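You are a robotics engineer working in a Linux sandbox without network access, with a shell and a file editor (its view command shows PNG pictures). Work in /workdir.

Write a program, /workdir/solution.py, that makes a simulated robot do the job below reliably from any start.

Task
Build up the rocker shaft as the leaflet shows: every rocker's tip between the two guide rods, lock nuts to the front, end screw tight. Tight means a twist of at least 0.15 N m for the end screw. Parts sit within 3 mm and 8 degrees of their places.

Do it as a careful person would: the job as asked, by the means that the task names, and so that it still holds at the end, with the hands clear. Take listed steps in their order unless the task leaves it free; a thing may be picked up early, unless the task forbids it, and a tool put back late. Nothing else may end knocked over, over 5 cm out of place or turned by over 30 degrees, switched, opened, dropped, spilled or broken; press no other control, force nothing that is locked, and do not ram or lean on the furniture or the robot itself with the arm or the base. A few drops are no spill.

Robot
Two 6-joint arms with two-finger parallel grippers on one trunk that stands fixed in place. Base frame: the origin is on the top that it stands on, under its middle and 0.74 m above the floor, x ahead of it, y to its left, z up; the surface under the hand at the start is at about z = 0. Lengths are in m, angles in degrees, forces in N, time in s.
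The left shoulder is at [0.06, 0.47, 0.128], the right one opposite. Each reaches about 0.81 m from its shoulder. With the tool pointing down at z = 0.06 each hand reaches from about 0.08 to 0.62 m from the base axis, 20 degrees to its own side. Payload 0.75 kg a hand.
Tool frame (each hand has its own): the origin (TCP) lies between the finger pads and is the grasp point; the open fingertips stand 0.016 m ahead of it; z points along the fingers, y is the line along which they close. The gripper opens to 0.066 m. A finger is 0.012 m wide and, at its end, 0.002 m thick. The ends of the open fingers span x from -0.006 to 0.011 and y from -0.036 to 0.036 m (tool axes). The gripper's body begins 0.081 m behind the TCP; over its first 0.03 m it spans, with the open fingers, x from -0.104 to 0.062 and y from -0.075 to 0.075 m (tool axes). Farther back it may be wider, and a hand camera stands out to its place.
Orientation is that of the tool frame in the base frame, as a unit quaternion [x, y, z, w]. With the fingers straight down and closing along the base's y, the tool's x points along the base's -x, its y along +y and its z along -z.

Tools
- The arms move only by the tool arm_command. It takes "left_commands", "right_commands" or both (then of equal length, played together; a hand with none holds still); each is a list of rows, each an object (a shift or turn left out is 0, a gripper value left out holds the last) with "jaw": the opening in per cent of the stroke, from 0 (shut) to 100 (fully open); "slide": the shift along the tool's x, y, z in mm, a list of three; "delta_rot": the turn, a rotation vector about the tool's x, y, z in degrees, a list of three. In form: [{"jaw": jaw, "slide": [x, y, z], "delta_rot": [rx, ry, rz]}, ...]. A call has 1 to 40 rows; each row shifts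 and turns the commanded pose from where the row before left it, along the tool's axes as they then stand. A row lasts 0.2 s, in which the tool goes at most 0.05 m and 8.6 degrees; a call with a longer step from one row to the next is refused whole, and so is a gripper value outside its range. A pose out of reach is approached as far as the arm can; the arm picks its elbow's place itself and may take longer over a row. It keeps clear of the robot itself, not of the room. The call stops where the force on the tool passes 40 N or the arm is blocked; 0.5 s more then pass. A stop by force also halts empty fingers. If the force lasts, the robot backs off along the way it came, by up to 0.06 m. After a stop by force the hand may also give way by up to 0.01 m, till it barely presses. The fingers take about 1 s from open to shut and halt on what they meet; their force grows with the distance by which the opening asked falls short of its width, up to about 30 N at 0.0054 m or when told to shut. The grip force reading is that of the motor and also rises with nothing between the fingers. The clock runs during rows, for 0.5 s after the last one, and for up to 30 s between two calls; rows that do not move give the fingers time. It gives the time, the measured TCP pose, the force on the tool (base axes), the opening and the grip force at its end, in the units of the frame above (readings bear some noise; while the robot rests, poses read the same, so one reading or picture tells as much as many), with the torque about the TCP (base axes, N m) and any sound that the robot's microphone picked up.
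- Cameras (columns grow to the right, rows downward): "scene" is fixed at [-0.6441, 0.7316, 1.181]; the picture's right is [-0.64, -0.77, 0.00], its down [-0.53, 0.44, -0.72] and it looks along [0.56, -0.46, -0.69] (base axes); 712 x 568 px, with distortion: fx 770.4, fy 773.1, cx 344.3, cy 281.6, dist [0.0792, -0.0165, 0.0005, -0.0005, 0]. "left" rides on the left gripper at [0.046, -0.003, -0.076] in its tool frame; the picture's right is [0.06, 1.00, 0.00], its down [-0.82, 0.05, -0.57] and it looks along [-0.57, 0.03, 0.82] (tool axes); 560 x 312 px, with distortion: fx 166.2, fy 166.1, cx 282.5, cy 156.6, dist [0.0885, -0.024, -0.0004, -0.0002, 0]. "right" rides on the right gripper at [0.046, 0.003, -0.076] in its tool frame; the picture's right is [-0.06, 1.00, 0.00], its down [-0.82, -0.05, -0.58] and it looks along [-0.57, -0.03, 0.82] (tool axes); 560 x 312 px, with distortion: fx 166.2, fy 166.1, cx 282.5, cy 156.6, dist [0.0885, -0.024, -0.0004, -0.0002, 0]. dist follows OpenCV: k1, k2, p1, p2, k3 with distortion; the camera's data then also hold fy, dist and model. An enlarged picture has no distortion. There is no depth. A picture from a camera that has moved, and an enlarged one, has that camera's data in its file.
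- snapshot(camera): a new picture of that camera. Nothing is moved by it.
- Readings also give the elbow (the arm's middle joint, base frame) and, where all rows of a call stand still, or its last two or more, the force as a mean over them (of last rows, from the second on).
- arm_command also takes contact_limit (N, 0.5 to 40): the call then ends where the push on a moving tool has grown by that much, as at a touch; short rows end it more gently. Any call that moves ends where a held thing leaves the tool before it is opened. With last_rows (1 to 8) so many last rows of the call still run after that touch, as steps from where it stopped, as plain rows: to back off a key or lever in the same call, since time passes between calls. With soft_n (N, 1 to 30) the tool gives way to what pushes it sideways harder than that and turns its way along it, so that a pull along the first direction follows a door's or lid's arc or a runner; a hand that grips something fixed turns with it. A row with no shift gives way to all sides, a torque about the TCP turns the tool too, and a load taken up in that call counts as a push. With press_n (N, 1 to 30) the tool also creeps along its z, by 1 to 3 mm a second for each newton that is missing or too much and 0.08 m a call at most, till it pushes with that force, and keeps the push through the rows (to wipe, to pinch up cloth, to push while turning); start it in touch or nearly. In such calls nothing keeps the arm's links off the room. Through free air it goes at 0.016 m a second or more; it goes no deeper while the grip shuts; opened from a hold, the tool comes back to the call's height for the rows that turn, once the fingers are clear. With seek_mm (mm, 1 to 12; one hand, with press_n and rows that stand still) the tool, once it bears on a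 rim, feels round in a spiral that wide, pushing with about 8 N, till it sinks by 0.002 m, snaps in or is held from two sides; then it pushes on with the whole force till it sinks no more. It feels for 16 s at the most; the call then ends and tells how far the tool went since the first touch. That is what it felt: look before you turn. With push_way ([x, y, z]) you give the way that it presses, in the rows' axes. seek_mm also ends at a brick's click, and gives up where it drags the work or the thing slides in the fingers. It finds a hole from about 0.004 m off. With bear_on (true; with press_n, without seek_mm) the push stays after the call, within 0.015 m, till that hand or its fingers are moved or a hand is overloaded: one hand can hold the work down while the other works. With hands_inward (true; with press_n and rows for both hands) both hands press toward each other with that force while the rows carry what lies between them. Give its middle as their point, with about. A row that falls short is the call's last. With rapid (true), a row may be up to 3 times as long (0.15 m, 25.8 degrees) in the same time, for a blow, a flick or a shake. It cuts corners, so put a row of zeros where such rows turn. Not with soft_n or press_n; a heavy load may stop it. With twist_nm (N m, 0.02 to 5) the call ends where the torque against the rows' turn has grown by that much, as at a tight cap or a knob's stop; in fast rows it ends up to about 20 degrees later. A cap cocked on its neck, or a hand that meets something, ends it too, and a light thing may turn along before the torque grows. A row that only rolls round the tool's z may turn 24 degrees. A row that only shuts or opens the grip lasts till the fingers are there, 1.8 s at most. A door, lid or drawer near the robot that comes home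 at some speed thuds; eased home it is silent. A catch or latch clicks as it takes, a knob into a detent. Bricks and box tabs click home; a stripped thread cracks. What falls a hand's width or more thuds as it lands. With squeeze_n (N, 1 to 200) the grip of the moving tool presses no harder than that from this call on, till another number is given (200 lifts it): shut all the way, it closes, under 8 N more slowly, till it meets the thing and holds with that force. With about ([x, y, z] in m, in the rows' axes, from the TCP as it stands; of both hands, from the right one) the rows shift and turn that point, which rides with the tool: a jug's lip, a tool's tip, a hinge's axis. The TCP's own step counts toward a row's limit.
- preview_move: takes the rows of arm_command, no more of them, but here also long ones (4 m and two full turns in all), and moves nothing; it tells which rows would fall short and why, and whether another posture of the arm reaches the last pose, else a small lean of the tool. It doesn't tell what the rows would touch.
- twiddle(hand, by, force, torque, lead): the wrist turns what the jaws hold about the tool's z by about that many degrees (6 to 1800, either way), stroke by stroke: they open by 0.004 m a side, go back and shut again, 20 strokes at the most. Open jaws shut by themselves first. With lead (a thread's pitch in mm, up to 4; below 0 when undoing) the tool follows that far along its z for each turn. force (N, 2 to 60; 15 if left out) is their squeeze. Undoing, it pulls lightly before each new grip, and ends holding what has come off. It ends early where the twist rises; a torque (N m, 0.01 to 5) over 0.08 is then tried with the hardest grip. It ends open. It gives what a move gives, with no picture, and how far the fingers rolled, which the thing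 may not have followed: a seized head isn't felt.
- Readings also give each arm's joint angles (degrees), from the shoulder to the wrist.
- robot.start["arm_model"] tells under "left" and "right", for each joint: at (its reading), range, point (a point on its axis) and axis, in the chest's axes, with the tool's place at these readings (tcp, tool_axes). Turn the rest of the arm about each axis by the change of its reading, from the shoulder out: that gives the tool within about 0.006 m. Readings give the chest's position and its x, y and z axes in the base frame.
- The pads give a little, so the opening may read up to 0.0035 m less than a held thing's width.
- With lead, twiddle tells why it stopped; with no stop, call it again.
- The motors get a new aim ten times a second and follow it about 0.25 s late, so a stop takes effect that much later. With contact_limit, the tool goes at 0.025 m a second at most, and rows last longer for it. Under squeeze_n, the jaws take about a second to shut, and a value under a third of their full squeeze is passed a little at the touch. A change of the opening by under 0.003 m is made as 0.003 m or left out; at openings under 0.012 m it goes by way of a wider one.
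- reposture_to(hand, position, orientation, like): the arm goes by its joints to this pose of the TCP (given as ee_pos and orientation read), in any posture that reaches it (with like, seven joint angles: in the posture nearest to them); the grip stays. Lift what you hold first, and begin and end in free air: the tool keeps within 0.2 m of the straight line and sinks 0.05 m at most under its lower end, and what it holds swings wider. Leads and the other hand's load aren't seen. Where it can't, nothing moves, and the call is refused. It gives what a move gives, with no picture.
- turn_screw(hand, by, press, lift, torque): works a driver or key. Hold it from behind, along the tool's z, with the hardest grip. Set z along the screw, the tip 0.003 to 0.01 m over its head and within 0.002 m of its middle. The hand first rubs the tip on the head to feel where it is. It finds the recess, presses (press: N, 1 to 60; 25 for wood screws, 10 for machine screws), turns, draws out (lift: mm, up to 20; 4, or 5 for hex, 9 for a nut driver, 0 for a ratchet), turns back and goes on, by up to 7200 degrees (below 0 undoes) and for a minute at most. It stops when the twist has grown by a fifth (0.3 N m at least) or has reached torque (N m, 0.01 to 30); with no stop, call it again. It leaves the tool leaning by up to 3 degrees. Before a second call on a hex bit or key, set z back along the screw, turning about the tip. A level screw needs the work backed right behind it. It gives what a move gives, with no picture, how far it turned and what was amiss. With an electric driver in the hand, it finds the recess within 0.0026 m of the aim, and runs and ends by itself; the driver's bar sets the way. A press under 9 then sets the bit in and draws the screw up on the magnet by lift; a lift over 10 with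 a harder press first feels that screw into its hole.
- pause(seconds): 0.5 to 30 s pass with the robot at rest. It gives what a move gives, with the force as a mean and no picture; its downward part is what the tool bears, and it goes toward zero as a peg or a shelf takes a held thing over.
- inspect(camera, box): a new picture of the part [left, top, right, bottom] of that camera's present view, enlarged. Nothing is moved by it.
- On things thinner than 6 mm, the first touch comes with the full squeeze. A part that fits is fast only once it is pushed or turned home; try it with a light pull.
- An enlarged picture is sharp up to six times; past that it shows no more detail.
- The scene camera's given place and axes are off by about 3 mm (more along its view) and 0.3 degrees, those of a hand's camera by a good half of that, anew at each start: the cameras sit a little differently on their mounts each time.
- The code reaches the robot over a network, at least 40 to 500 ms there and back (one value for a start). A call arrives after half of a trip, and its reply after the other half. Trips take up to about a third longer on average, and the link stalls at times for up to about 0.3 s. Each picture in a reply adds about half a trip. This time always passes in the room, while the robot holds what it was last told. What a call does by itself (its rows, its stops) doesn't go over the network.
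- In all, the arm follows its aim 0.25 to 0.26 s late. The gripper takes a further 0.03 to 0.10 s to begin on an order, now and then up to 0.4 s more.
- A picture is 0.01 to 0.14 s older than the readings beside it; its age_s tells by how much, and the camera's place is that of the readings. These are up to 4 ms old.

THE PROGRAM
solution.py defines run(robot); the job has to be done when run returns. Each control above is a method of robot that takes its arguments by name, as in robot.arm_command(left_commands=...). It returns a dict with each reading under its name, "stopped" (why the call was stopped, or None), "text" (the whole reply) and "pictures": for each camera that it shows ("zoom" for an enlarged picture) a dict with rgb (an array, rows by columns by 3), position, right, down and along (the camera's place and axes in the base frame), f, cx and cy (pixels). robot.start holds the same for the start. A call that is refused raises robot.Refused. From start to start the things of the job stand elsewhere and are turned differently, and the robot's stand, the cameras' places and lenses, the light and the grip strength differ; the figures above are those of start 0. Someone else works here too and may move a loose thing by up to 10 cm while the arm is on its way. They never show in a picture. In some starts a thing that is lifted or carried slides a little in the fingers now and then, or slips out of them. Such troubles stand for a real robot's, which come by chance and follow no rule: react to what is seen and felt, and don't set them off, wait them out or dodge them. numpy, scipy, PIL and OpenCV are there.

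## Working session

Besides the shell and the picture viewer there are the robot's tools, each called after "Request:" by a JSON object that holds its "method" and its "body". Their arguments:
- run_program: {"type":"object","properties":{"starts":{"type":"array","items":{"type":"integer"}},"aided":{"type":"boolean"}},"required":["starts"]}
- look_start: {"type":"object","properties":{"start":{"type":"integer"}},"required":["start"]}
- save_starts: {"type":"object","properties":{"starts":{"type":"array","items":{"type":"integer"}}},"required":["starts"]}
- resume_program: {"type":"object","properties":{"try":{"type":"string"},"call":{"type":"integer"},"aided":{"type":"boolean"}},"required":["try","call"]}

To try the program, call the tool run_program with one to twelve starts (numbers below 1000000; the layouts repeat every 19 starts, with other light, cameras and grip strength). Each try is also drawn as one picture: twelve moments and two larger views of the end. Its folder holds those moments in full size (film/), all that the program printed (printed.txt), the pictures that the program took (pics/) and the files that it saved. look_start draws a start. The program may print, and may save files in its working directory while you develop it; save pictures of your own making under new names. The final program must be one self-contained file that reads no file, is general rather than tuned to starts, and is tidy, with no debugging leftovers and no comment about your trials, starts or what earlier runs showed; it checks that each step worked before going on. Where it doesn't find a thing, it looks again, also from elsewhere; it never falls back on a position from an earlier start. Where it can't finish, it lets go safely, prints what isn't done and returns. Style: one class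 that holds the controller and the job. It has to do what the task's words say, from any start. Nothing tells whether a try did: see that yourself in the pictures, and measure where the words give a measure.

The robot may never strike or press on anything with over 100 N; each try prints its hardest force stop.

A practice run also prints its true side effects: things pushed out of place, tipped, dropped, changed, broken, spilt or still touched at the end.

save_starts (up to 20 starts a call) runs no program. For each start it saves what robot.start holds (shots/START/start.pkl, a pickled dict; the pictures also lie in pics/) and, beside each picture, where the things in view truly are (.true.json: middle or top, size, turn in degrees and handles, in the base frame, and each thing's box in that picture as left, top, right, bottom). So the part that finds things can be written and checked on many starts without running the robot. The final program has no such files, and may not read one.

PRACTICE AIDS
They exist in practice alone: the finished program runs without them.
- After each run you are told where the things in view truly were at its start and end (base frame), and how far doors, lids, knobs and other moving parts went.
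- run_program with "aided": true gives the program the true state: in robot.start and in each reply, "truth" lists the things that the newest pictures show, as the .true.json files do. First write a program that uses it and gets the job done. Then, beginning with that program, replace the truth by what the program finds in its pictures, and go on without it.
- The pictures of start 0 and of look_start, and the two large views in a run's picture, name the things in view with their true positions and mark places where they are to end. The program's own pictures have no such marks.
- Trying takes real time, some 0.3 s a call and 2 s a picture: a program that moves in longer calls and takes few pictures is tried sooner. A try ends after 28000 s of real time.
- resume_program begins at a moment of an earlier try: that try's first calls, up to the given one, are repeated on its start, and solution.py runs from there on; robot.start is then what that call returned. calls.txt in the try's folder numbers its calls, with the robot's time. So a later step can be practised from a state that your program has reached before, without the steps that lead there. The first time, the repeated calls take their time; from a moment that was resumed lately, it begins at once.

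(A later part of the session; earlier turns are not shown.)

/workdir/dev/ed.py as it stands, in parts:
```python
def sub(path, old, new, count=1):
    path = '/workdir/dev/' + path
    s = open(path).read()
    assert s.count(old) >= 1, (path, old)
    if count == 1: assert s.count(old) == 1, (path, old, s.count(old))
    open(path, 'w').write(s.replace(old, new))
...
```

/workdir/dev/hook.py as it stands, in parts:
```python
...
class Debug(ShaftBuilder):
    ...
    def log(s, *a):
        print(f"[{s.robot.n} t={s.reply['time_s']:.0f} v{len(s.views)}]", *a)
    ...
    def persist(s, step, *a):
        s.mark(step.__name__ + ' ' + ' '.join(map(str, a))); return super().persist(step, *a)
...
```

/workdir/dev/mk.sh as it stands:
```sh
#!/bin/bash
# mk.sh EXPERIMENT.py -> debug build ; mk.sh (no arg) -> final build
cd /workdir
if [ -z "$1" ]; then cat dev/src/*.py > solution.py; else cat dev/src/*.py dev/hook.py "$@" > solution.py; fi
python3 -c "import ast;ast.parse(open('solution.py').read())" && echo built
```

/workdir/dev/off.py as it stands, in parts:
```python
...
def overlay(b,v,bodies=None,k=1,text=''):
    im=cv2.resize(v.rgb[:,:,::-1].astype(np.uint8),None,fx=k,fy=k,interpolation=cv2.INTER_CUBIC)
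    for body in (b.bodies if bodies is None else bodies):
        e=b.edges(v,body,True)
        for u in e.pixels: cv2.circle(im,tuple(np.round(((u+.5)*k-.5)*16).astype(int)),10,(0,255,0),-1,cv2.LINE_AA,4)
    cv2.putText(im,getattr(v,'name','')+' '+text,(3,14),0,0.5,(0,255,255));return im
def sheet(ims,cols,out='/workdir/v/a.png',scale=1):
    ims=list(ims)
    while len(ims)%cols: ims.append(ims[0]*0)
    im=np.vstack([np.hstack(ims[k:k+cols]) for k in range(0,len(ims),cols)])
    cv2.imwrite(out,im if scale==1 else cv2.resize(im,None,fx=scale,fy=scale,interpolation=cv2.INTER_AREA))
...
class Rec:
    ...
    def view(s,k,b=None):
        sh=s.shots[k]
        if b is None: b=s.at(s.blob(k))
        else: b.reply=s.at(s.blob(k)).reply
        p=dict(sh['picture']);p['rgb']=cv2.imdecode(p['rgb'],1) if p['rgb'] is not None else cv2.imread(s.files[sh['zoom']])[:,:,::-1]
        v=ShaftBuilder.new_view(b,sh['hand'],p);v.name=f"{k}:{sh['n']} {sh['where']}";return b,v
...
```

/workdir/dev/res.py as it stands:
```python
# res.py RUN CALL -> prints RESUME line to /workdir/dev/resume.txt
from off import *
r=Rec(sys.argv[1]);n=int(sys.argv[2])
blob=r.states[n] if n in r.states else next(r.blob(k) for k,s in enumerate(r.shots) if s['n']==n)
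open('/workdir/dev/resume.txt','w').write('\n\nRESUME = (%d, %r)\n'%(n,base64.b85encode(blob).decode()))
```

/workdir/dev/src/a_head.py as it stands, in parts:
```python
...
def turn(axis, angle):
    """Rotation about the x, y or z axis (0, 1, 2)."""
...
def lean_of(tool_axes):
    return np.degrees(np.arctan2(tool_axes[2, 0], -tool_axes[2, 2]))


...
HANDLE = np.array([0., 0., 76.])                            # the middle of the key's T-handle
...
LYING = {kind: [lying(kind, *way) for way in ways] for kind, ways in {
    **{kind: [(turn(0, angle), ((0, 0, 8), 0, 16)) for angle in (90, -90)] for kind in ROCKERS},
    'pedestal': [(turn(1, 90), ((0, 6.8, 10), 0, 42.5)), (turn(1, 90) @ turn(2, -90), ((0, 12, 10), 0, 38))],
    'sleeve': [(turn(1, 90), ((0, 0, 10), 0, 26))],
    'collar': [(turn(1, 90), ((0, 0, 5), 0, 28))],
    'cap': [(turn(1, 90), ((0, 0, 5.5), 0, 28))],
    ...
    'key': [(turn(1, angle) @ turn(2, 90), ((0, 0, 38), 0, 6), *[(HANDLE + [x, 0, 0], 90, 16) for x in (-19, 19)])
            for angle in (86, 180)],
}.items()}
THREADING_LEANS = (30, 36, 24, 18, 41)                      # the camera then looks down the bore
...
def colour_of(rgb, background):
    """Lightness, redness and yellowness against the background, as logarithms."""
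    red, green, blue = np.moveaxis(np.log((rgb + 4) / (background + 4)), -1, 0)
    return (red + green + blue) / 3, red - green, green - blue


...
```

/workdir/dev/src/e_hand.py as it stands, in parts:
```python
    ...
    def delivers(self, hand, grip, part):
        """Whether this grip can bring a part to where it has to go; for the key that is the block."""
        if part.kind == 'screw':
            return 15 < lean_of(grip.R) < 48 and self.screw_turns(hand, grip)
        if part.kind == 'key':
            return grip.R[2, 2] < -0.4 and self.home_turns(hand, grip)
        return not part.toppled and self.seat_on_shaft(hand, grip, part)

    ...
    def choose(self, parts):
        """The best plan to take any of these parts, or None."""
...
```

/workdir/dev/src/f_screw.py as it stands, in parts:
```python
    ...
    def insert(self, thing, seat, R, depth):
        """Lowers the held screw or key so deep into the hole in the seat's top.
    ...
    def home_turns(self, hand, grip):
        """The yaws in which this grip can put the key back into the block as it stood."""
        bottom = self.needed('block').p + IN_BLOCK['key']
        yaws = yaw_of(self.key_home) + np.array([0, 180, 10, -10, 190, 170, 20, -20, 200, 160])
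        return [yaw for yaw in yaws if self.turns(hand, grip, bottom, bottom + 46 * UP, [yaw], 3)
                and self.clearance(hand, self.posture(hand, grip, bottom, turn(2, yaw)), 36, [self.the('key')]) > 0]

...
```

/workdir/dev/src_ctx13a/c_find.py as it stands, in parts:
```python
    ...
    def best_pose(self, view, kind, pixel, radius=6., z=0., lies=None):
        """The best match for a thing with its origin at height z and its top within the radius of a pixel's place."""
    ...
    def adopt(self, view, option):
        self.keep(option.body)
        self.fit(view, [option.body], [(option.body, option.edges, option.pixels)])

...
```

View /workdir/runs/042_start117/film.png

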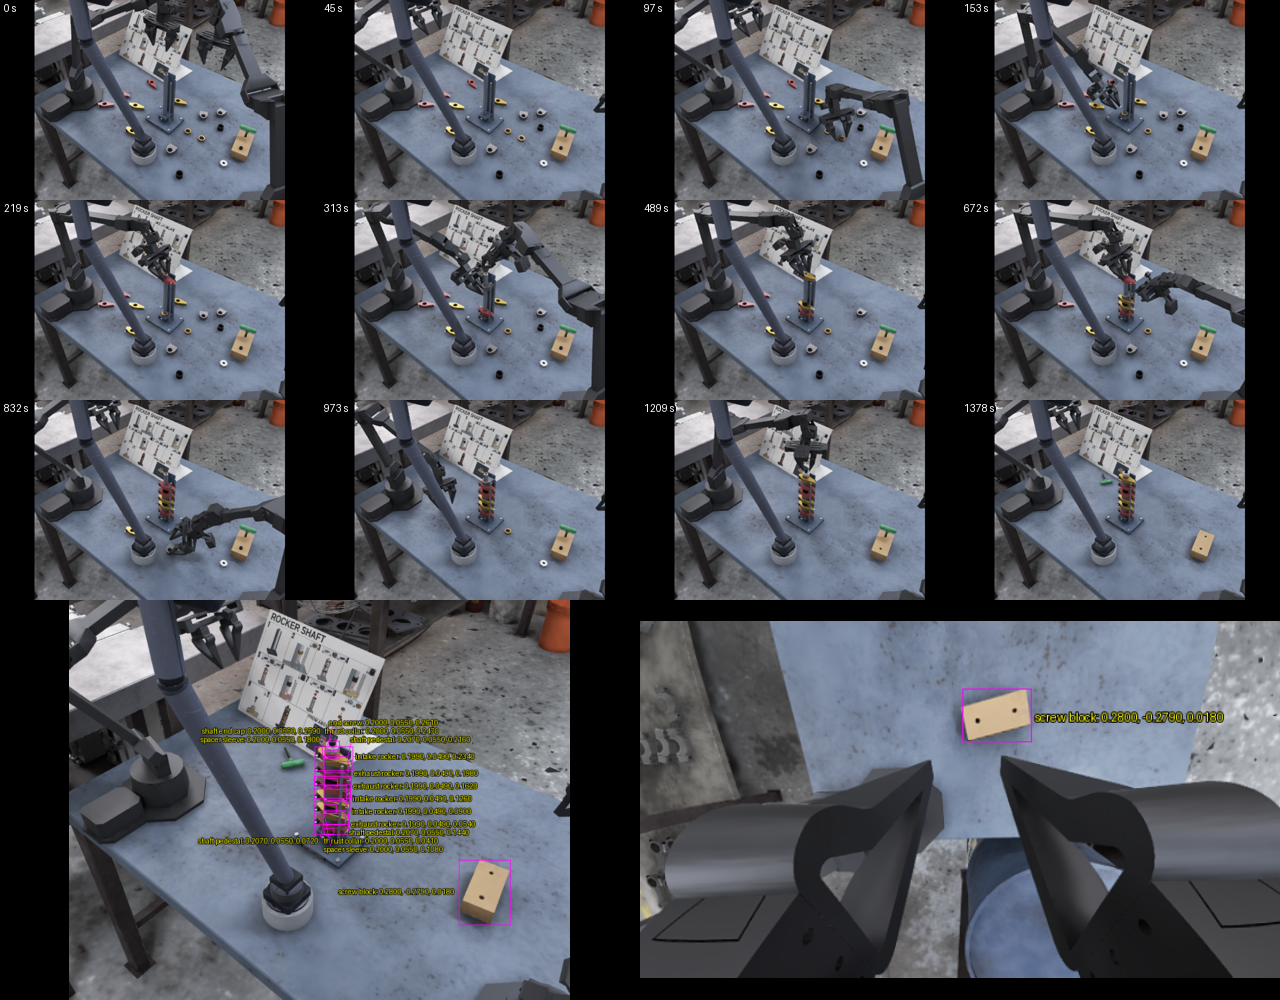

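```bash
cd /workdir/dev; cat > e18.py <<'E'


def main(b):
    for step in (b.set_key, b.tighten, b.put_key_back, b.clear_hands):
        b.persist(step)
    b.log('DONE')
E
python3 res.py 042_start117 735; cd ..; dev/mk.sh dev/resume.txt dev/e18.py
```

```text
built
```

Request:
{"method": "resume_program", "body": {"try": "042_start117", "call": 735, "aided": true}}

```text
start 117: the program ran to its end; ended at 1499 s after 123 calls; force stops 0; side effects: none; picture: runs/043_start117/film.png
truly, at the start (base frame, m): thrust collar middle [0.213, -0.132, 0.005], turned -77.0 degrees; exhaust rocker middle [0.091, 0.326, 0.008], turned -54.0 degrees; shaft pedestal middle [0.08, -0.073, 0.01], turned -89.0 degrees; intake rocker middle [0.053, 0.108, 0.008], turned -84.0 degrees; spacer sleeve middle [0.014, -0.163, 0.01], turned -68.0 degrees; intake rocker middle [0.332, 0.072, 0.008], turned -76.0 degrees; shaft pedestal middle [0.326, -0.069, 0.01], turned -62.0 degrees; exhaust rocker middle [0.196, 0.32, 0.008], turned -75.0 degrees; spacer sleeve middle [0.315, -0.163, 0.01], turned -90.0 degrees; exhaust rocker middle [0.356, 0.264, 0.008], turned -112.0 degrees; shaft pedestal middle [0.392, -0.12, 0.01], turned -93.0 degrees; intake rocker middle [0.177, 0.208, 0.008], turned -72.0 degrees; thrust collar middle [0.209, -0.066, 0.005], turned -57.0 degrees; shaft end cap middle [0.164, -0.262, 0.006], turned -107.0 degrees; end screw middle [0.246, -0.285, 0.031], turned -79.0 degrees; hex key middle [0.314, -0.271, 0.048], turned -79.0 degrees
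truly, at the end (base frame, m): thrust collar middle [0.2, 0.055, 0.041], turned 148.0 degrees; exhaust rocker middle [0.199, 0.049, 0.198], turned -89.0 degrees; shaft pedestal middle [0.207, 0.055, 0.216], turned -90.0 degrees; intake rocker middle [0.199, 0.049, 0.234], turned -91.0 degrees; spacer sleeve middle [0.2, 0.055, 0.18], turned -142.0 degrees; intake rocker middle [0.199, 0.049, 0.09], turned -88.0 degrees; shaft pedestal middle [0.207, 0.055, 0.072], turned -92.0 degrees; exhaust rocker middle [0.199, 0.049, 0.162], turned -86.0 degrees; spacer sleeve middle [0.2, 0.055, 0.108], turned 153.0 degrees; exhaust rocker middle [0.199, 0.049, 0.054], turned -85.0 degrees; shaft pedestal middle [0.207, 0.055, 0.144], turned -92.0 degrees; intake rocker middle [0.199, 0.049, 0.126], turned -87.0 degrees; thrust collar middle [0.2, 0.055, 0.247], turned -140.0 degrees; shaft end cap middle [0.2, 0.055, 0.259], turned 104.0 degrees; end screw middle [0.2, 0.055, 0.26], turned 104.0 degrees; hex key middle [0.312, -0.271, 0.048], turned -79.0 degrees
5.5 err [-0.07 -1.03 -0.07  0.47  0.3  -1.53] F=[6.5, 8.8, -3.1] T=[-0.13, 0.12, -0.02] w=15.5 g=6.9
[850 t=1484 v22]  nudge z 19.0 err [ 0.37  0.44  0.8   1.51  0.53 -0.77] F=[0.6, -0.8, 1.5] T=[0.02, 0.09, 0.0] w=15.5 g=6.2
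[851 t=1485 v22]  nudge z 12.5 err [ 1.16  0.11  0.07  0.6  -0.14  0.21] F=[-1.0, 0.6, 4.8] T=[-0.18, 0.05, 0.03] w=15.5 g=6.8
[852 t=1487 v22]  nudge z 6.0 err [ 0.96 -0.09 -0.49  0.88 -0.44  0.11] F=[0.2, 1.7, 4.3] T=[-0.2, 0.03, 0.01] w=15.5 g=6.7
[853 t=1488 v22]  jaws 36 F=[0.2, -0.5, 0.3] T=[0.1, 0.0, 0.06] w=35.7 g=0.0
[854 t=1491 v22]  slide [ 304.98 -229.39  118.91] err [-0.39  0.04  0.43  0.21  0.32 -0.18] F=[-4.9, -10.8, -1.6] T=[0.15, -0.2, 0.02] w=35.7 g=0.0
[855 t=1491 v23]  track key ok p [ 312.93 -270.45    5.62] axis [-0.42  0.77] yaw -79.6 agree 0.95   jig [201.15  56.75]
[855 t=1491 v23]  track block ok p [ 313.19 -270.56    0.01] axis [-0.  0.] yaw -79.5 agree 0.97   jig [201.15  56.75]
[855 t=1491 v23] MARK clear_hands 
[858 t=1498 v23] DONE
```

```bash
cd /workdir; grep -v '^\s*$' runs/043_start117/printed.txt | grep -E "track key|MISHAP|nudge" | head -16 | cut -c1-150; cd dev; python3 res.py 042_start117 770; cd ..; dev/mk.sh dev/resume.txt dev/e18.py
```

```text
[741 t=1298 v2]  track key ok p [ 312.78 -268.64    6.  ] axis [-0.  0.] yaw -79.6 agree 0.98   jig [201.13  56.74]
[743 t=1301 v3]  track key ok p [ 312.79 -268.53    6.  ] axis [-0.  0.] yaw -79.6 agree 0.95   jig [201.13  56.74]
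[747 t=1307 v4]  track key ok p [ 313.16 -271.61   45.9 ] axis [0.29 1.25] yaw -80.2 agree 0.97 inhand [54.02 -0.01 70.59] jig [201.13  56.74]
[749 t=1317 v5]  track key ok p [201.68  48.08 283.2 ] axis [-0.18  6.44] yaw 93.8 agree 0.95 inhand [62.54  0.08 68.69] jig [201.13  56.74]
[752 t=1321 v6]  track key ok p [202.11  56.9  290.06] axis [-0.51 -0.5 ] yaw 93.5 agree 0.94 inhand [62.37  0.06 68.68] jig [201.13  56.74]
[753 t=1321 v7]  track key ok p [201.99  57.27 290.02] axis [-0.48 -0.67] yaw 93.6 agree 1.00 inhand [62.16  0.15 68.99] jig [201.13  56.74]
[754 t=1324 v7]  nudge z 281.0 err [ 0.42 -0.99 -0.21  0.26 -0.49  0.48] F=[1.4, 1.7, 4.4] T=[0.0, -0.15, 0.01] w=14.9 g=25.8
[757 t=1328 v8]  nudge z 272.5 err [-0.12 -0.26 -0.79  1.   -0.1  -0.15] F=[2.1, 1.6, 4.8] T=[-0.12, 0.1, 0.14] w=14.9 g=25.9
[758 t=1329 v8]  nudge z 270.0 err [-0.21 -0.04 -1.16  1.25 -0.21 -0.12] F=[3.5, 6.2, 8.7] T=[-0.19, -0.13, 0.03] w=14.9 g=26.0
[759 t=1330 v8]  nudge z 270.0 err [-0.24  0.01 -1.16  1.25 -0.21 -0.12] F=[3.0, 3.1, 6.3] T=[-0.07, -0.19, 0.07] w=14.9 g=25.8
[761 t=1332 v9]  nudge z 270.3 err [-1.91 -1.11 -3.56  0.49 -0.29  0.28] F=[2.3, 3.2, 6.4] T=[-0.03, -0.18, 0.11] w=14.9 g=25.6
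[762 t=1333 v9]  nudge z 270.3 err [ 0.16  1.98 -3.41  0.62 -0.01 -0.31] F=[2.0, 2.4, -0.5] T=[0.28, -0.1, 0.01] w=14.9 g=25.8
[763 t=1334 v9]  nudge z 270.3 err [ 0.2   1.19 -3.29  0.81 -0.26 -0.16] F=[-3.3, -10.8, -7.2] T=[0.15, -0.05, 0.05] w=14.9 g=25.5
[764 t=1335 v9]  nudge z 270.3 err [ 0.43 -0.57 -2.02  0.81 -0.47 -0.08] F=[-4.8, -12.0, -8.9] T=[0.1, -0.07, 0.02] w=14.9 g=26.3
[765 t=1336 v9]  nudge z 270.3 err [ 0.71 -0.89 -1.71  0.71  0.3  -0.79] F=[5.8, 16.1, 7.7] T=[0.13, -0.07, -0.07] w=14.9 g=25.9
[766 t=1338 v9]  nudge z 270.3 err [ 0.76 -1.13 -1.75 -0.7   0.75  0.12] F=[5.9, 13.0, 6.8] T=[0.09, 0.05, 0.14] w=14.9 g=25.4
built
```

Request:
{"method": "resume_program", "body": {"try": "042_start117", "call": 770, "aided": true}}

```text
start 117: the program ran to its end; ended at 2088 s after 621 calls; force stops 0; side effects: none; picture: runs/044_start117/film.png
truly, at the start (base frame, m): thrust collar middle [0.213, -0.132, 0.005], turned -77.0 degrees; exhaust rocker middle [0.091, 0.326, 0.008], turned -54.0 degrees; shaft pedestal middle [0.08, -0.073, 0.01], turned -89.0 degrees; intake rocker middle [0.053, 0.108, 0.008], turned -84.0 degrees; spacer sleeve middle [0.014, -0.163, 0.01], turned -68.0 degrees; intake rocker middle [0.332, 0.072, 0.008], turned -76.0 degrees; shaft pedestal middle [0.326, -0.069, 0.01], turned -62.0 degrees; exhaust rocker middle [0.196, 0.32, 0.008], turned -75.0 degrees; spacer sleeve middle [0.315, -0.163, 0.01], turned -90.0 degrees; exhaust rocker middle [0.356, 0.264, 0.008], turned -112.0 degrees; shaft pedestal middle [0.392, -0.12, 0.01], turned -93.0 degrees; intake rocker middle [0.177, 0.208, 0.008], turned -72.0 degrees; thrust collar middle [0.209, -0.066, 0.005], turned -57.0 degrees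; shaft end cap middle [0.164, -0.262, 0.006], turned -107.0 degrees; end screw middle [0.246, -0.285, 0.031], turned -79.0 degrees; hex key middle [0.314, -0.271, 0.048], turned -79.0 degrees
truly, at the end (base frame, m): thrust collar middle [0.2, 0.055, 0.041], turned 148.0 degrees; exhaust rocker middle [0.199, 0.049, 0.198], turned -89.0 degrees; shaft pedestal middle [0.207, 0.055, 0.216], turned -90.0 degrees; intake rocker middle [0.199, 0.049, 0.234], turned -91.0 degrees; spacer sleeve middle [0.2, 0.055, 0.18], turned -142.0 degrees; intake rocker middle [0.199, 0.049, 0.09], turned -88.0 degrees; shaft pedestal middle [0.207, 0.055, 0.072], turned -92.0 degrees; exhaust rocker middle [0.199, 0.049, 0.162], turned -86.0 degrees; spacer sleeve middle [0.2, 0.055, 0.108], turned 153.0 degrees; exhaust rocker middle [0.199, 0.049, 0.054], turned -85.0 degrees; shaft pedestal middle [0.207, 0.055, 0.144], turned -92.0 degrees; intake rocker middle [0.199, 0.049, 0.126], turned -87.0 degrees; thrust collar middle [0.2, 0.055, 0.247], turned -140.0 degrees; shaft end cap middle [0.2, 0.055, 0.259], turned 104.0 degrees; end screw middle [0.2, 0.055, 0.261], turned 63.0 degrees; screw block middle [0.28, -0.279, 0.018], turned -79.0 degrees

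[1391 t=2087 v480] MISHAP the key was not found ['tighten', 'needed', 'search']
Traceback (most recent call last):
  File "solution.py", line 2446, in run
    main(b)
    ~~~~^^^
  File "solution.py", line 2458, in main
    b.persist(step)
    ~~~~~~~~~^^^^^^
  File "solution.py", line 2395, in persist
    s.mark(step.__name__ + ' ' + ' '.join(map(str, a))); return super().persist(step, *a)
                                                                ~~~~~~~~~~~~~~~^^^^^^^^^^
  File "solution.py", line 2279, in persist
    return step(*arguments)
  File "solution.py", line 2179, in tighten
    if self.needed('key').lies and not self.the('key').hand:
       ~~~~~~~~~~~^^^^^^^
  File "solution.py", line 2031, in needed
    return self.search(f'the {kind}', lambda: self.the(kind))
           ~~~~~~~~~~~^^^^^^^^^^^^^^^^^^^^^^^^^^^^^^^^^^^^^^^
  File "solution.py", line 1153, in search
    raise self.Failed(f'{what} was not found')
<run_path>.ShaftBuilder.Failed: the key was not found
```

```bash
cd /workdir; grep -v '^\s*$' runs/044_start117/printed.txt | head -24 | cut -c1-150; cd dev; cat > /tmp/t.py <<'E'
import sys; sys.path.insert(0,'/workdir/dev')
from off import *
r=Rec('044_start117')
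ks=[]
for k in range(0,90):
    t=[x for x in r.shots[k]['truth'] or [] if x['name']=='hex key']
    b,v=r.view(k)
    g=(colour_of(v.rgb,np.median(v.rgb,(0,1)))[1]<-0.3).sum()
    if g>100: print(k,r.shots[k]['where'],t and (t[0]['centre'],t[0]['yaw'],t[0]['tilt']),g); ks.append(k)
sheet([overlay(*r.view(k)) for k in ks[:9]],3)
E
python3 /tmp/t.py
```

```text
[770 t=1344 v0] MARK set_key 
[770 t=1344 v0] MARK tighten 
[772 t=1353 v0]  jaws 44 F=[0.7, 0.6, -0.9] T=[-0.09, -0.01, -0.08] w=44.0 g=0.1
[775 t=1359 v1]  track key GONE p [201.15  56.73 268.94] axis [0. 0.] yaw 74.6 agree 0.17   jig [201.15  56.73]
[775 t=1359 v1] LOSE key [201.15  56.73 268.94]
[775 t=1359 v1] MISHAP the key is not in the screw ['tighten', 'find_standing_key']
Trying again: the key is not in the screw
[776 t=1362 v1]  jaws 66.0 F=[-2.2, 6.3, -7.1] T=[-0.08, -0.14, 0.01] w=66.0 g=0.0
[802 t=1390 v21]  jaws 66.0 F=[2.6, 2.0, 3.8] T=[-0.17, 0.12, -0.07] w=66.0 g=0.1
[890 t=1492 v89] MISHAP the key was not found ['tighten', 'needed', 'search']
Trying again: the key was not found
[990 t=1610 v167] MISHAP the key was not found ['tighten', 'needed', 'search']
Trying again: the key was not found
[1090 t=1728 v245] MISHAP the key was not found ['tighten', 'needed', 'search']
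Trying again: the key was not found
[1190 t=1847 v323] MISHAP the key was not found ['tighten', 'needed', 'search']
Trying again: the key was not found
[1290 t=1967 v401] MISHAP the key was not found ['tighten', 'needed', 'search']
Trying again: the key was not found
[1391 t=2087 v480] MISHAP the key was not found ['tighten', 'needed', 'search']
Traceback (most recent call last):
  File "solution.py", line 2446, in run
    main(b)
    ~~~~^^^
4 look_over<search ([0.211, -0.128, 0.02], 94.0, 66) 913
5 examine<update ([0.211, -0.128, 0.02], 94.0, 66) 2186
6 look_over<search ([0.211, -0.128, 0.02], 94.0, 66) 1456
7 examine<update ([0.211, -0.128, 0.02], 94.0, 66) 2165
8 look_over<search ([0.211, -0.128, 0.02], 94.0, 66) 1398
9 examine<update ([0.211, -0.128, 0.02], 94.0, 66) 2144
11 look_over<survey [] 2264
12 examine<update [] 2101
13 look_over<survey [] 2221
14 examine<update [] 2083
21 look_over<survey ([0.211, -0.128, 0.02], 94.0, 66) 1039
22 examine<update ([0.211, -0.128, 0.02], 94.0, 66) 1861
26 look_over<survey [] 1169
27 examine<update [] 1339
28 look_over<survey [] 1180
29 examine<update [] 1335
41 look_over<survey ([0.211, -0.128, 0.02], 94.0, 66) 1641
42 examine<update ([0.211, -0.128, 0.02], 94.0, 66) 1781
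43 look_over<survey [] 137
48 look_over<survey [] 2597
49 examine<update [] 2359
56 look_over<survey [] 1065
60 look_over<survey [] 1630
61 examine<update [] 1858
67 look_over<survey [] 2310
68 examine<update [] 2043
69 look_over<survey [] 2076
70 examine<update [] 2074
77 look_over<survey ([0.211, -0.128, 0.02], 94.0, 66) 1108
78 examine<update ([0.211, -0.128, 0.02], 94.0, 66) 1879
82 look_over<survey ([0.211, -0.128, 0.02], 94.0, 66) 498
83 examine<update ([0.211, -0.128, 0.02], 94.0, 66) 1419
84 look_over<survey ([0.211, -0.128, 0.02], 94.0, 66) 1278
85 examine<update ([0.211, -0.128, 0.02], 94.0, 66) 1432
```

View /workdir/v/a.png

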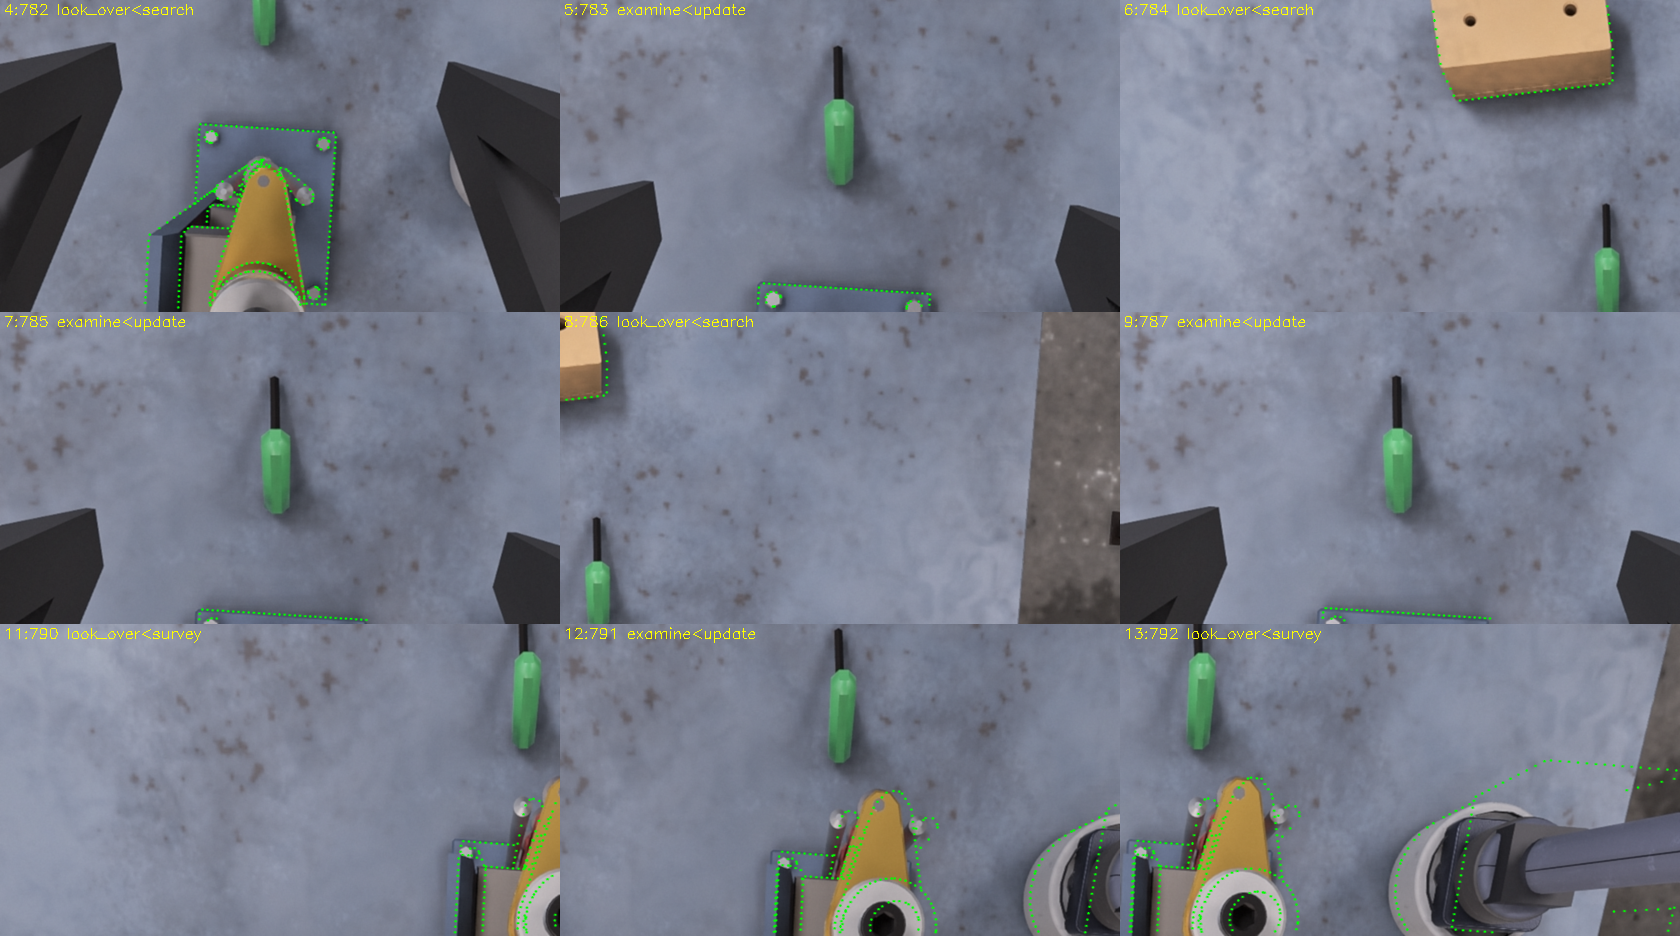

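```bash
cd /workdir/dev; cat > /tmp/e.py <<'E'
import sys; sys.path.insert(0,'/workdir/dev')
from ed import *
sub('src/a_head.py','''            for angle in (86, 180)],
''','''            for angle in (86, 180)] + [(turn(1, 67), (HANDLE, 0, 16))],
''')
E
python3 /tmp/e.py; cat > /tmp/t.py <<'E'
import sys; sys.path.insert(0,'/workdir/dev')
from off import *
r=Rec('044_start117')
ims=[]
for k in (5,7,12,22,27,42):
    b,v=r.view(k)
    g=np.argwhere(colour_of(v.rgb,np.median(v.rgb,(0,1)))[1]<-0.3).mean(0)[::-1]
    o=[b.best_pose(v,'key',g,14,l.height,l) for l in LYING['key']]
    print(k,[round(x.score,2) for x in o]); best=max(o,key=score_of); b.adopt(v,best); ims.append(overlay(b,v))
    key=best.body; b.lifts={}
    p=b.choose([key]); print(p and (p.hand,p.cost,lean_of(p.grip.R),p.grip.R[2,2],bool(b.delivers(p.hand,p.grip,key))))
sheet(ims,3)
E
python3 /tmp/t.py
```

```text
5 [np.float64(0.3), np.float64(0.44), np.float64(0.77)]
[0 t=1369 v0] NEW key [ 216.06 -167.92    3.19] 96 LYING 67
('right', np.float64(10.791115003292692), np.float64(51.99999999999999), np.float64(-0.6156614753256584), True)
7 [np.float64(0.31), np.float64(0.43), np.float64(0.76)]
[0 t=1369 v0] NEW key [ 217.89 -166.99    3.19] 96 LYING 67
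('right', np.float64(11.315738224981908), np.float64(51.99999999999999), np.float64(-0.6156614753256584), True)
12 [np.float64(0.34), np.float64(0.47), np.float64(0.7)]
[0 t=1376 v0] NEW key [ 207.14 -168.65    3.19] 84 LYING 67
('right', np.float64(10.959900155321051), np.float64(51.99999999999999), np.float64(-0.6156614753256584), True)
22 [np.float64(0.36), np.float64(0.47), np.float64(0.78)]
[0 t=1395 v0] NEW key [ 214.15 -167.98    3.19] 96 LYING 67
('right', np.float64(10.124178409321894), np.float64(51.99999999999999), np.float64(-0.6156614753256584), True)
27 [np.float64(0.42), np.float64(0.39), np.float64(0.75)]
[0 t=1401 v0] NEW key [ 215.84 -170.6     3.19] 96 LYING 67
('right', np.float64(9.970262229956742), np.float64(51.99999999999999), np.float64(-0.6156614753256584), True)
42 [np.float64(0.48), np.float64(0.3), np.float64(0.68)]
[0 t=1422 v0] NEW key [ 215.92 -171.92    3.19] 96 LYING 67
('right', np.float64(9.723837996662255), np.float64(51.99999999999999), np.float64(-0.6156614753256584), True)
```

```bash
cd /workdir/dev; cat > /tmp/e.py <<'E'
import sys; sys.path.insert(0,'/workdir/dev')
from ed import *
sub('src/e_hand.py','''            return grip.R[2, 2] < -0.4 and self.home_turns(hand, grip)
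''','''            tip_shows = grip.width < 10 or lean_of(grip.R) < 0
            return tip_shows and grip.R[2, 2] < -0.4 and self.home_turns(hand, grip)
''')
E
python3 /tmp/e.py; python3 /tmp/t.py | grep -v NEW; cd ..; dev/mk.sh dev/resume.txt dev/e18.py
```

```text
5 [np.float64(0.3), np.float64(0.44), np.float64(0.77)]
('right', np.float64(1.6371918905199292), np.float64(97.00000000000001), np.float64(0.12186934340514767), False)
7 [np.float64(0.31), np.float64(0.43), np.float64(0.76)]
('right', np.float64(1.6299983224924288), np.float64(97.00000000000001), np.float64(0.12186934340514767), False)
12 [np.float64(0.34), np.float64(0.47), np.float64(0.7)]
('right', np.float64(1.681558424504233), np.float64(97.00000000000001), np.float64(0.12186934340514767), False)
22 [np.float64(0.36), np.float64(0.47), np.float64(0.78)]
('right', np.float64(1.646102094529205), np.float64(97.00000000000001), np.float64(0.12186934340514767), False)
27 [np.float64(0.42), np.float64(0.39), np.float64(0.75)]
('right', np.float64(1.652499146141652), np.float64(97.00000000000001), np.float64(0.12186934340514767), False)
42 [np.float64(0.48), np.float64(0.3), np.float64(0.68)]
('right', np.float64(1.6524355683727643), np.float64(97.00000000000001), np.float64(0.12186934340514767), False)
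built
```

Request:
{"method": "resume_program", "body": {"try": "042_start117", "call": 770, "aided": true}}

```text
start 117: the program ran to its end; ended at 1513 s after 87 calls; force stops 0; side effects: none; picture: runs/045_start117/film.png
truly, at the start (base frame, m): thrust collar middle [0.213, -0.132, 0.005], turned -77.0 degrees; exhaust rocker middle [0.091, 0.326, 0.008], turned -54.0 degrees; shaft pedestal middle [0.08, -0.073, 0.01], turned -89.0 degrees; intake rocker middle [0.053, 0.108, 0.008], turned -84.0 degrees; spacer sleeve middle [0.014, -0.163, 0.01], turned -68.0 degrees; intake rocker middle [0.332, 0.072, 0.008], turned -76.0 degrees; shaft pedestal middle [0.326, -0.069, 0.01], turned -62.0 degrees; exhaust rocker middle [0.196, 0.32, 0.008], turned -75.0 degrees; spacer sleeve middle [0.315, -0.163, 0.01], turned -90.0 degrees; exhaust rocker middle [0.356, 0.264, 0.008], turned -112.0 degrees; shaft pedestal middle [0.392, -0.12, 0.01], turned -93.0 degrees; intake rocker middle [0.177, 0.208, 0.008], turned -72.0 degrees; thrust collar middle [0.209, -0.066, 0.005], turned -57.0 degrees; shaft end cap middle [0.164, -0.262, 0.006], turned -107.0 degrees; end screw middle [0.246, -0.285, 0.031], turned -79.0 degrees; hex key middle [0.314, -0.271, 0.048], turned -79.0 degrees
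truly, at the end (base frame, m): thrust collar middle [0.2, 0.055, 0.041], turned 148.0 degrees; exhaust rocker middle [0.199, 0.049, 0.198], turned -89.0 degrees; shaft pedestal middle [0.207, 0.055, 0.216], turned -90.0 degrees; intake rocker middle [0.199, 0.049, 0.234], turned -91.0 degrees; spacer sleeve middle [0.2, 0.055, 0.18], turned -142.0 degrees; intake rocker middle [0.199, 0.049, 0.09], turned -88.0 degrees; shaft pedestal middle [0.207, 0.055, 0.072], turned -92.0 degrees; exhaust rocker middle [0.199, 0.049, 0.162], turned -86.0 degrees; spacer sleeve middle [0.2, 0.055, 0.108], turned 153.0 degrees; exhaust rocker middle [0.199, 0.049, 0.054], turned -85.0 degrees; shaft pedestal middle [0.207, 0.055, 0.144], turned -92.0 degrees; intake rocker middle [0.199, 0.049, 0.126], turned -87.0 degrees; thrust collar middle [0.2, 0.055, 0.247], turned -140.0 degrees; shaft end cap middle [0.2, 0.055, 0.259], turned 104.0 degrees; end screw middle [0.2, 0.055, 0.261], turned 63.0 degrees; hex key middle [0.314, -0.276, 0.048], turned 102.0 degrees
e_up_socket(plan.hand, plan.grip)
    ~~~~~~~~~~~~~~~~~~~^^^^^^^^^^^^^^^^^^^^^^
  File "solution.py", line 2122, in line_up_socket
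    twirling, R = self.over_screw(screw)
                  ~~~~~~~~~~~~~~~^^^^^^^
  File "solution.py", line 2060, in over_screw
    self.take_turn(hand)
    ~~~~~~~~~~~~~~^^^^^^
  File "solution.py", line 1369, in take_turn
    self.park(other)
    ~~~~~~~~~^^^^^^^
  File "solution.py", line 1361, in park
    self.travel(hand, self.reach(hand, np.array([220., SIDE[hand] * 360, 340]), leaning(-SIDE[hand] * 90, 22)))
    ~~~~~~~~~~~^^^^^^^^^^^^^^^^^^^^^^^^^^^^^^^^^^^^^^^^^^^^^^^^^^^^^^^^^^^^^^^^^^^^^^^^^^^^^^^^^^^^^^^^^^^^^^^^
  File "solution.py", line 1301, in travel
    if not self.glide(hand, self.route(hand, goal, self.opening(hand))):
                            ~~~~~~~~~~^^^^^^^^^^^^^^^^^^^^^^^^^^^^^^^^
  File "solution.py", line 1229, in route
    raise self.Failed('no clear way for the arm')
<run_path>.ShaftBuilder.Failed: no clear way for the arm
```

```bash
cd /workdir; grep -v '^\s*$' runs/045_start117/printed.txt | grep -vE "nudge|jaws|settle|^  |Trying" | cut -c1-190 | tail -48
```

```text
[797 t=1394 v13]  slide [ 209.68 -105.28   42.89] err [-0.24 -0.17  0.3   0.21  0.24 -0.03] F=[-3.4, -6.8, 2.4] T=[-0.09, 0.08, 0.05] w=36.0 g=0.0
[799 t=1399 v13]  slide [ 209.97 -104.67   82.53] err [ 2.2  -0.73  0.1   0.32 -0.55 -0.32] F=[-0.5, -0.3, -6.7] T=[0.13, -0.09, 0.0] w=14.9 g=26.0
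[800 t=1399 v14]  track key ok p [ 212.84 -164.39   41.69] axis [-3.68 52.1 ] yaw 95.7 agree 1.00 inhand [-73.08  -0.06   5.7 ] jig [201.16  56.72]
[800 t=1399 v14] PUT DOWN
[802 t=1430 v15]  track key ok p [ 297.01 -168.21   63.6 ] axis [-0.79 57.29] yaw -179.6 agree 0.97 inhand [-73.14   0.21   5.99] jig [201.16  56.72]
[803 t=1433 v15]  slide [304.2  -94.51  40.12] err [ 0.16  0.15 -0.17 -0.08 -0.14  0.14] F=[2.1, 1.5, 3.5] T=[-0.05, 0.19, -0.02] w=14.9 g=26.0
[805 t=1436 v15]  slide [304.2  -94.51  30.62] err [-0.08 -0.44 -2.67 -0.55 -0.15 -0.24] F=[7.8, 4.2, 6.7] T=[-0.05, 0.2, 0.16] w=14.9 g=25.7
[805 t=1436 v15] LAND key [ 295.87 -166.55   25.5 ] z axis [-0.02  1.    0.01] tool lean 6
[807 t=1439 v15]  slide [336.48 -97.84  53.24] err [-0.99  0.14  0.54 -0.07 -0.07 -0.05] F=[-10.7, -8.5, 2.1] T=[0.06, -0.14, -0.03] w=35.0 g=0.3
[807 t=1439 v15] LOSE key [ 295.87 -166.55   25.5 ]
[812 t=1445 v18] NEW key [ 298.84 -169.69    2.99] 174 LYING 86
[813 t=1445 v19] PICK key [ 306.64 -166.86] yaw 178 right cost 0.1 26 lean -56 head 90 [ 61.16  41.27  73.59 -14.16  92.33 -22.82]
[817 t=1457 v21]  track key ok p [ 306.68 -167.1     2.99] axis [ 2.35 57.11] yaw 177.6 agree 0.75   jig [201.16  56.72]
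[818 t=1459 v21]  slide [ 308.91 -113.14   29.94] err [-0.38  0.34 -2.28 -0.16 -0.25  0.32] F=[7.6, 14.4, -3.4] T=[-0.11, 0.14, 0.02] w=26.0 g=0.0
[819 t=1459 v22]  track key ok p [ 306.66 -167.08    2.99] axis [ 2.38 57.11] yaw 177.6 agree 0.78   jig [201.16  56.72]
[821 t=1462 v22]  slide [ 308.63 -119.86   18.25] err [ 0.14 -0.26 -0.4  -0.03  0.27  0.22] F=[6.9, 14.1, -3.7] T=[-0.07, 0.14, -0.03] w=26.0 g=0.1
[823 t=1467 v22]  slide [ 308.56 -120.31   59.45] err [ 0.18 -0.34  1.72 -0.19 -0.23 -0.21] F=[-1.7, -0.4, -5.9] T=[0.15, -0.06, -0.04] w=5.6 g=25.6
[824 t=1467 v23]  track key ok p [ 306.09 -166.83   46.51] axis [ 2.54 57.24] yaw 177.5 agree 0.96 inhand [34.86  0.28 33.1 ] jig [201.16  56.72]
[826 t=1475 v24]  track block ok p [ 313.21 -270.8     0.01] axis [-0.  0.] yaw -79.5 agree 0.97   jig [201.17  56.72]
[827 t=1475 v25]  track key ok p [ 311.62 -268.21   50.95] axis [0.41 0.08] yaw 101.8 agree 0.92 inhand [35.13  0.25 32.72] jig [201.17  56.72]
[827 t=1475 v25]  track block ok p [ 313.22 -270.8     0.01] axis [-0.  0.] yaw -79.5 agree 1.00   jig [201.17  56.72]
[828 t=1475 v26]  track key ok p [ 311.8  -268.23   50.87] axis [0.06 0.01] yaw 101.7 agree 1.00 inhand [34.95  0.29 33.02] jig [201.17  56.72]
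[828 t=1475 v26]  track block ok p [ 313.25 -270.74    0.01] axis [-0.  0.] yaw -79.6 agree 1.00   jig [201.17  56.72]
[831 t=1480 v27]  track block ok p [ 313.24 -270.67    0.01] axis [-0.    0.01] yaw -79.7 agree 0.99   jig [201.18  56.72]
[835 t=1484 v28]  track key ok p [ 309.45 -272.41   31.6 ] axis [5.7  1.51] yaw 101.6 agree 0.93 inhand [35.68  0.27 30.5 ] jig [201.18  56.72]
[835 t=1484 v28]  track block ok p [ 313.27 -270.74    0.01] axis [-0.    0.01] yaw -79.7 agree 0.85   jig [201.18  56.72]
[836 t=1487 v28]  slide [ 301.65 -274.18   98.26] err [-1.21  2.65  0.25 -0.02 -0.12  0.61] F=[0.2, -0.6, -7.7] T=[0.04, -0.16, -0.06] w=5.6 g=27.2
[837 t=1487 v29]  track key ok p [ 310.84 -274.65   52.1 ] axis [5.86 1.4 ] yaw 101.2 agree 0.92 inhand [35.57  0.34 30.58] jig [201.19  56.72]
[837 t=1487 v29]  track block ok p [ 313.28 -270.83    0.01] axis [-0.    0.01] yaw -79.7 agree 0.70   jig [201.19  56.72]
[840 t=1492 v30]  track key ok p [ 314.32 -273.93   51.29] axis [-0.33  0.3 ] yaw 101.1 agree 0.90 inhand [35.53  0.34 30.78] jig [201.19  56.72]
[840 t=1492 v30]  track block ok p [ 313.28 -270.85    0.01] axis [-0.    0.01] yaw -79.7 agree 0.82   jig [201.19  56.72]
[841 t=1492 v31]  track key ok p [ 314.02 -271.71   51.22] axis [-0.74  0.16] yaw 101.3 agree 1.00 inhand [35.42  0.45 31.02] jig [201.2   56.72]
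[841 t=1492 v31]  track block ok p [ 313.31 -270.96    0.01] axis [-0.    0.01] yaw -79.8 agree 0.87   jig [201.2   56.72]
[844 t=1496 v32]  track block ok p [ 313.3  -270.96    0.01] axis [0.   0.01] yaw -79.8 agree 0.96   jig [201.2   56.72]
[848 t=1500 v33]  track block ok p [ 313.31 -270.95    0.01] axis [-0.    0.01] yaw -79.8 agree 1.00   jig [201.21  56.72]
[851 t=1503 v34]  track key ok p [ 313.8  -271.2    33.31] axis [1.09 0.54] yaw 100.6 agree 0.89 inhand [34.63  0.38 31.54] jig [201.21  56.72]
[851 t=1503 v34]  track block ok p [ 313.3  -270.96    0.01] axis [-0.    0.01] yaw -79.9 agree 1.00   jig [201.21  56.72]
[856 t=1511 v34] LAND key [ 313.73 -272.32    7.08] z axis [0.01 0.   1.  ] tool lean -64
[857 t=1513 v34] MISHAP a place is out of reach ['tighten', 'set_key', 'key_in_block', 'put_key_back', 'shift', 'slide', 'slide']
[857 t=1513 v34] PICK key [ 313.3  -270.96] yaw 101 right cost 6.2 36 lean -45 head -0 [ 57.09  19.72 102.18 -30.04  94.07 145.04]
[857 t=1513 v34] MISHAP no clear way for the arm ['tighten', 'set_key', 'pick', 'approach', 'approach', 'travel', 'route']
[857 t=1513 v34] PICK key [ 313.3  -270.96] yaw 101 right cost 6.6 36 lean -45 head 180 [  10.65   -0.08  130.71   51.82   63.57 -119.21]
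[857 t=1513 v34] MISHAP no clear way for the arm ['tighten', 'set_key', 'pick', 'approach', 'approach', 'travel', 'route']
[857 t=1513 v34] MISHAP no clear way for the arm ['tighten', 'set_key', 'line_up_socket', 'over_screw', 'take_turn', 'park', 'travel', 'route']
[857 t=1513 v34] MISHAP no clear way for the arm ['tighten', 'set_key', 'line_up_socket', 'over_screw', 'take_turn', 'park', 'travel', 'route']
[857 t=1513 v34] MISHAP no clear way for the arm ['tighten', 'set_key', 'line_up_socket', 'over_screw', 'take_turn', 'park', 'travel', 'route']
Traceback (most recent call last):
<run_path>.ShaftBuilder.Failed: no clear way for the arm
```

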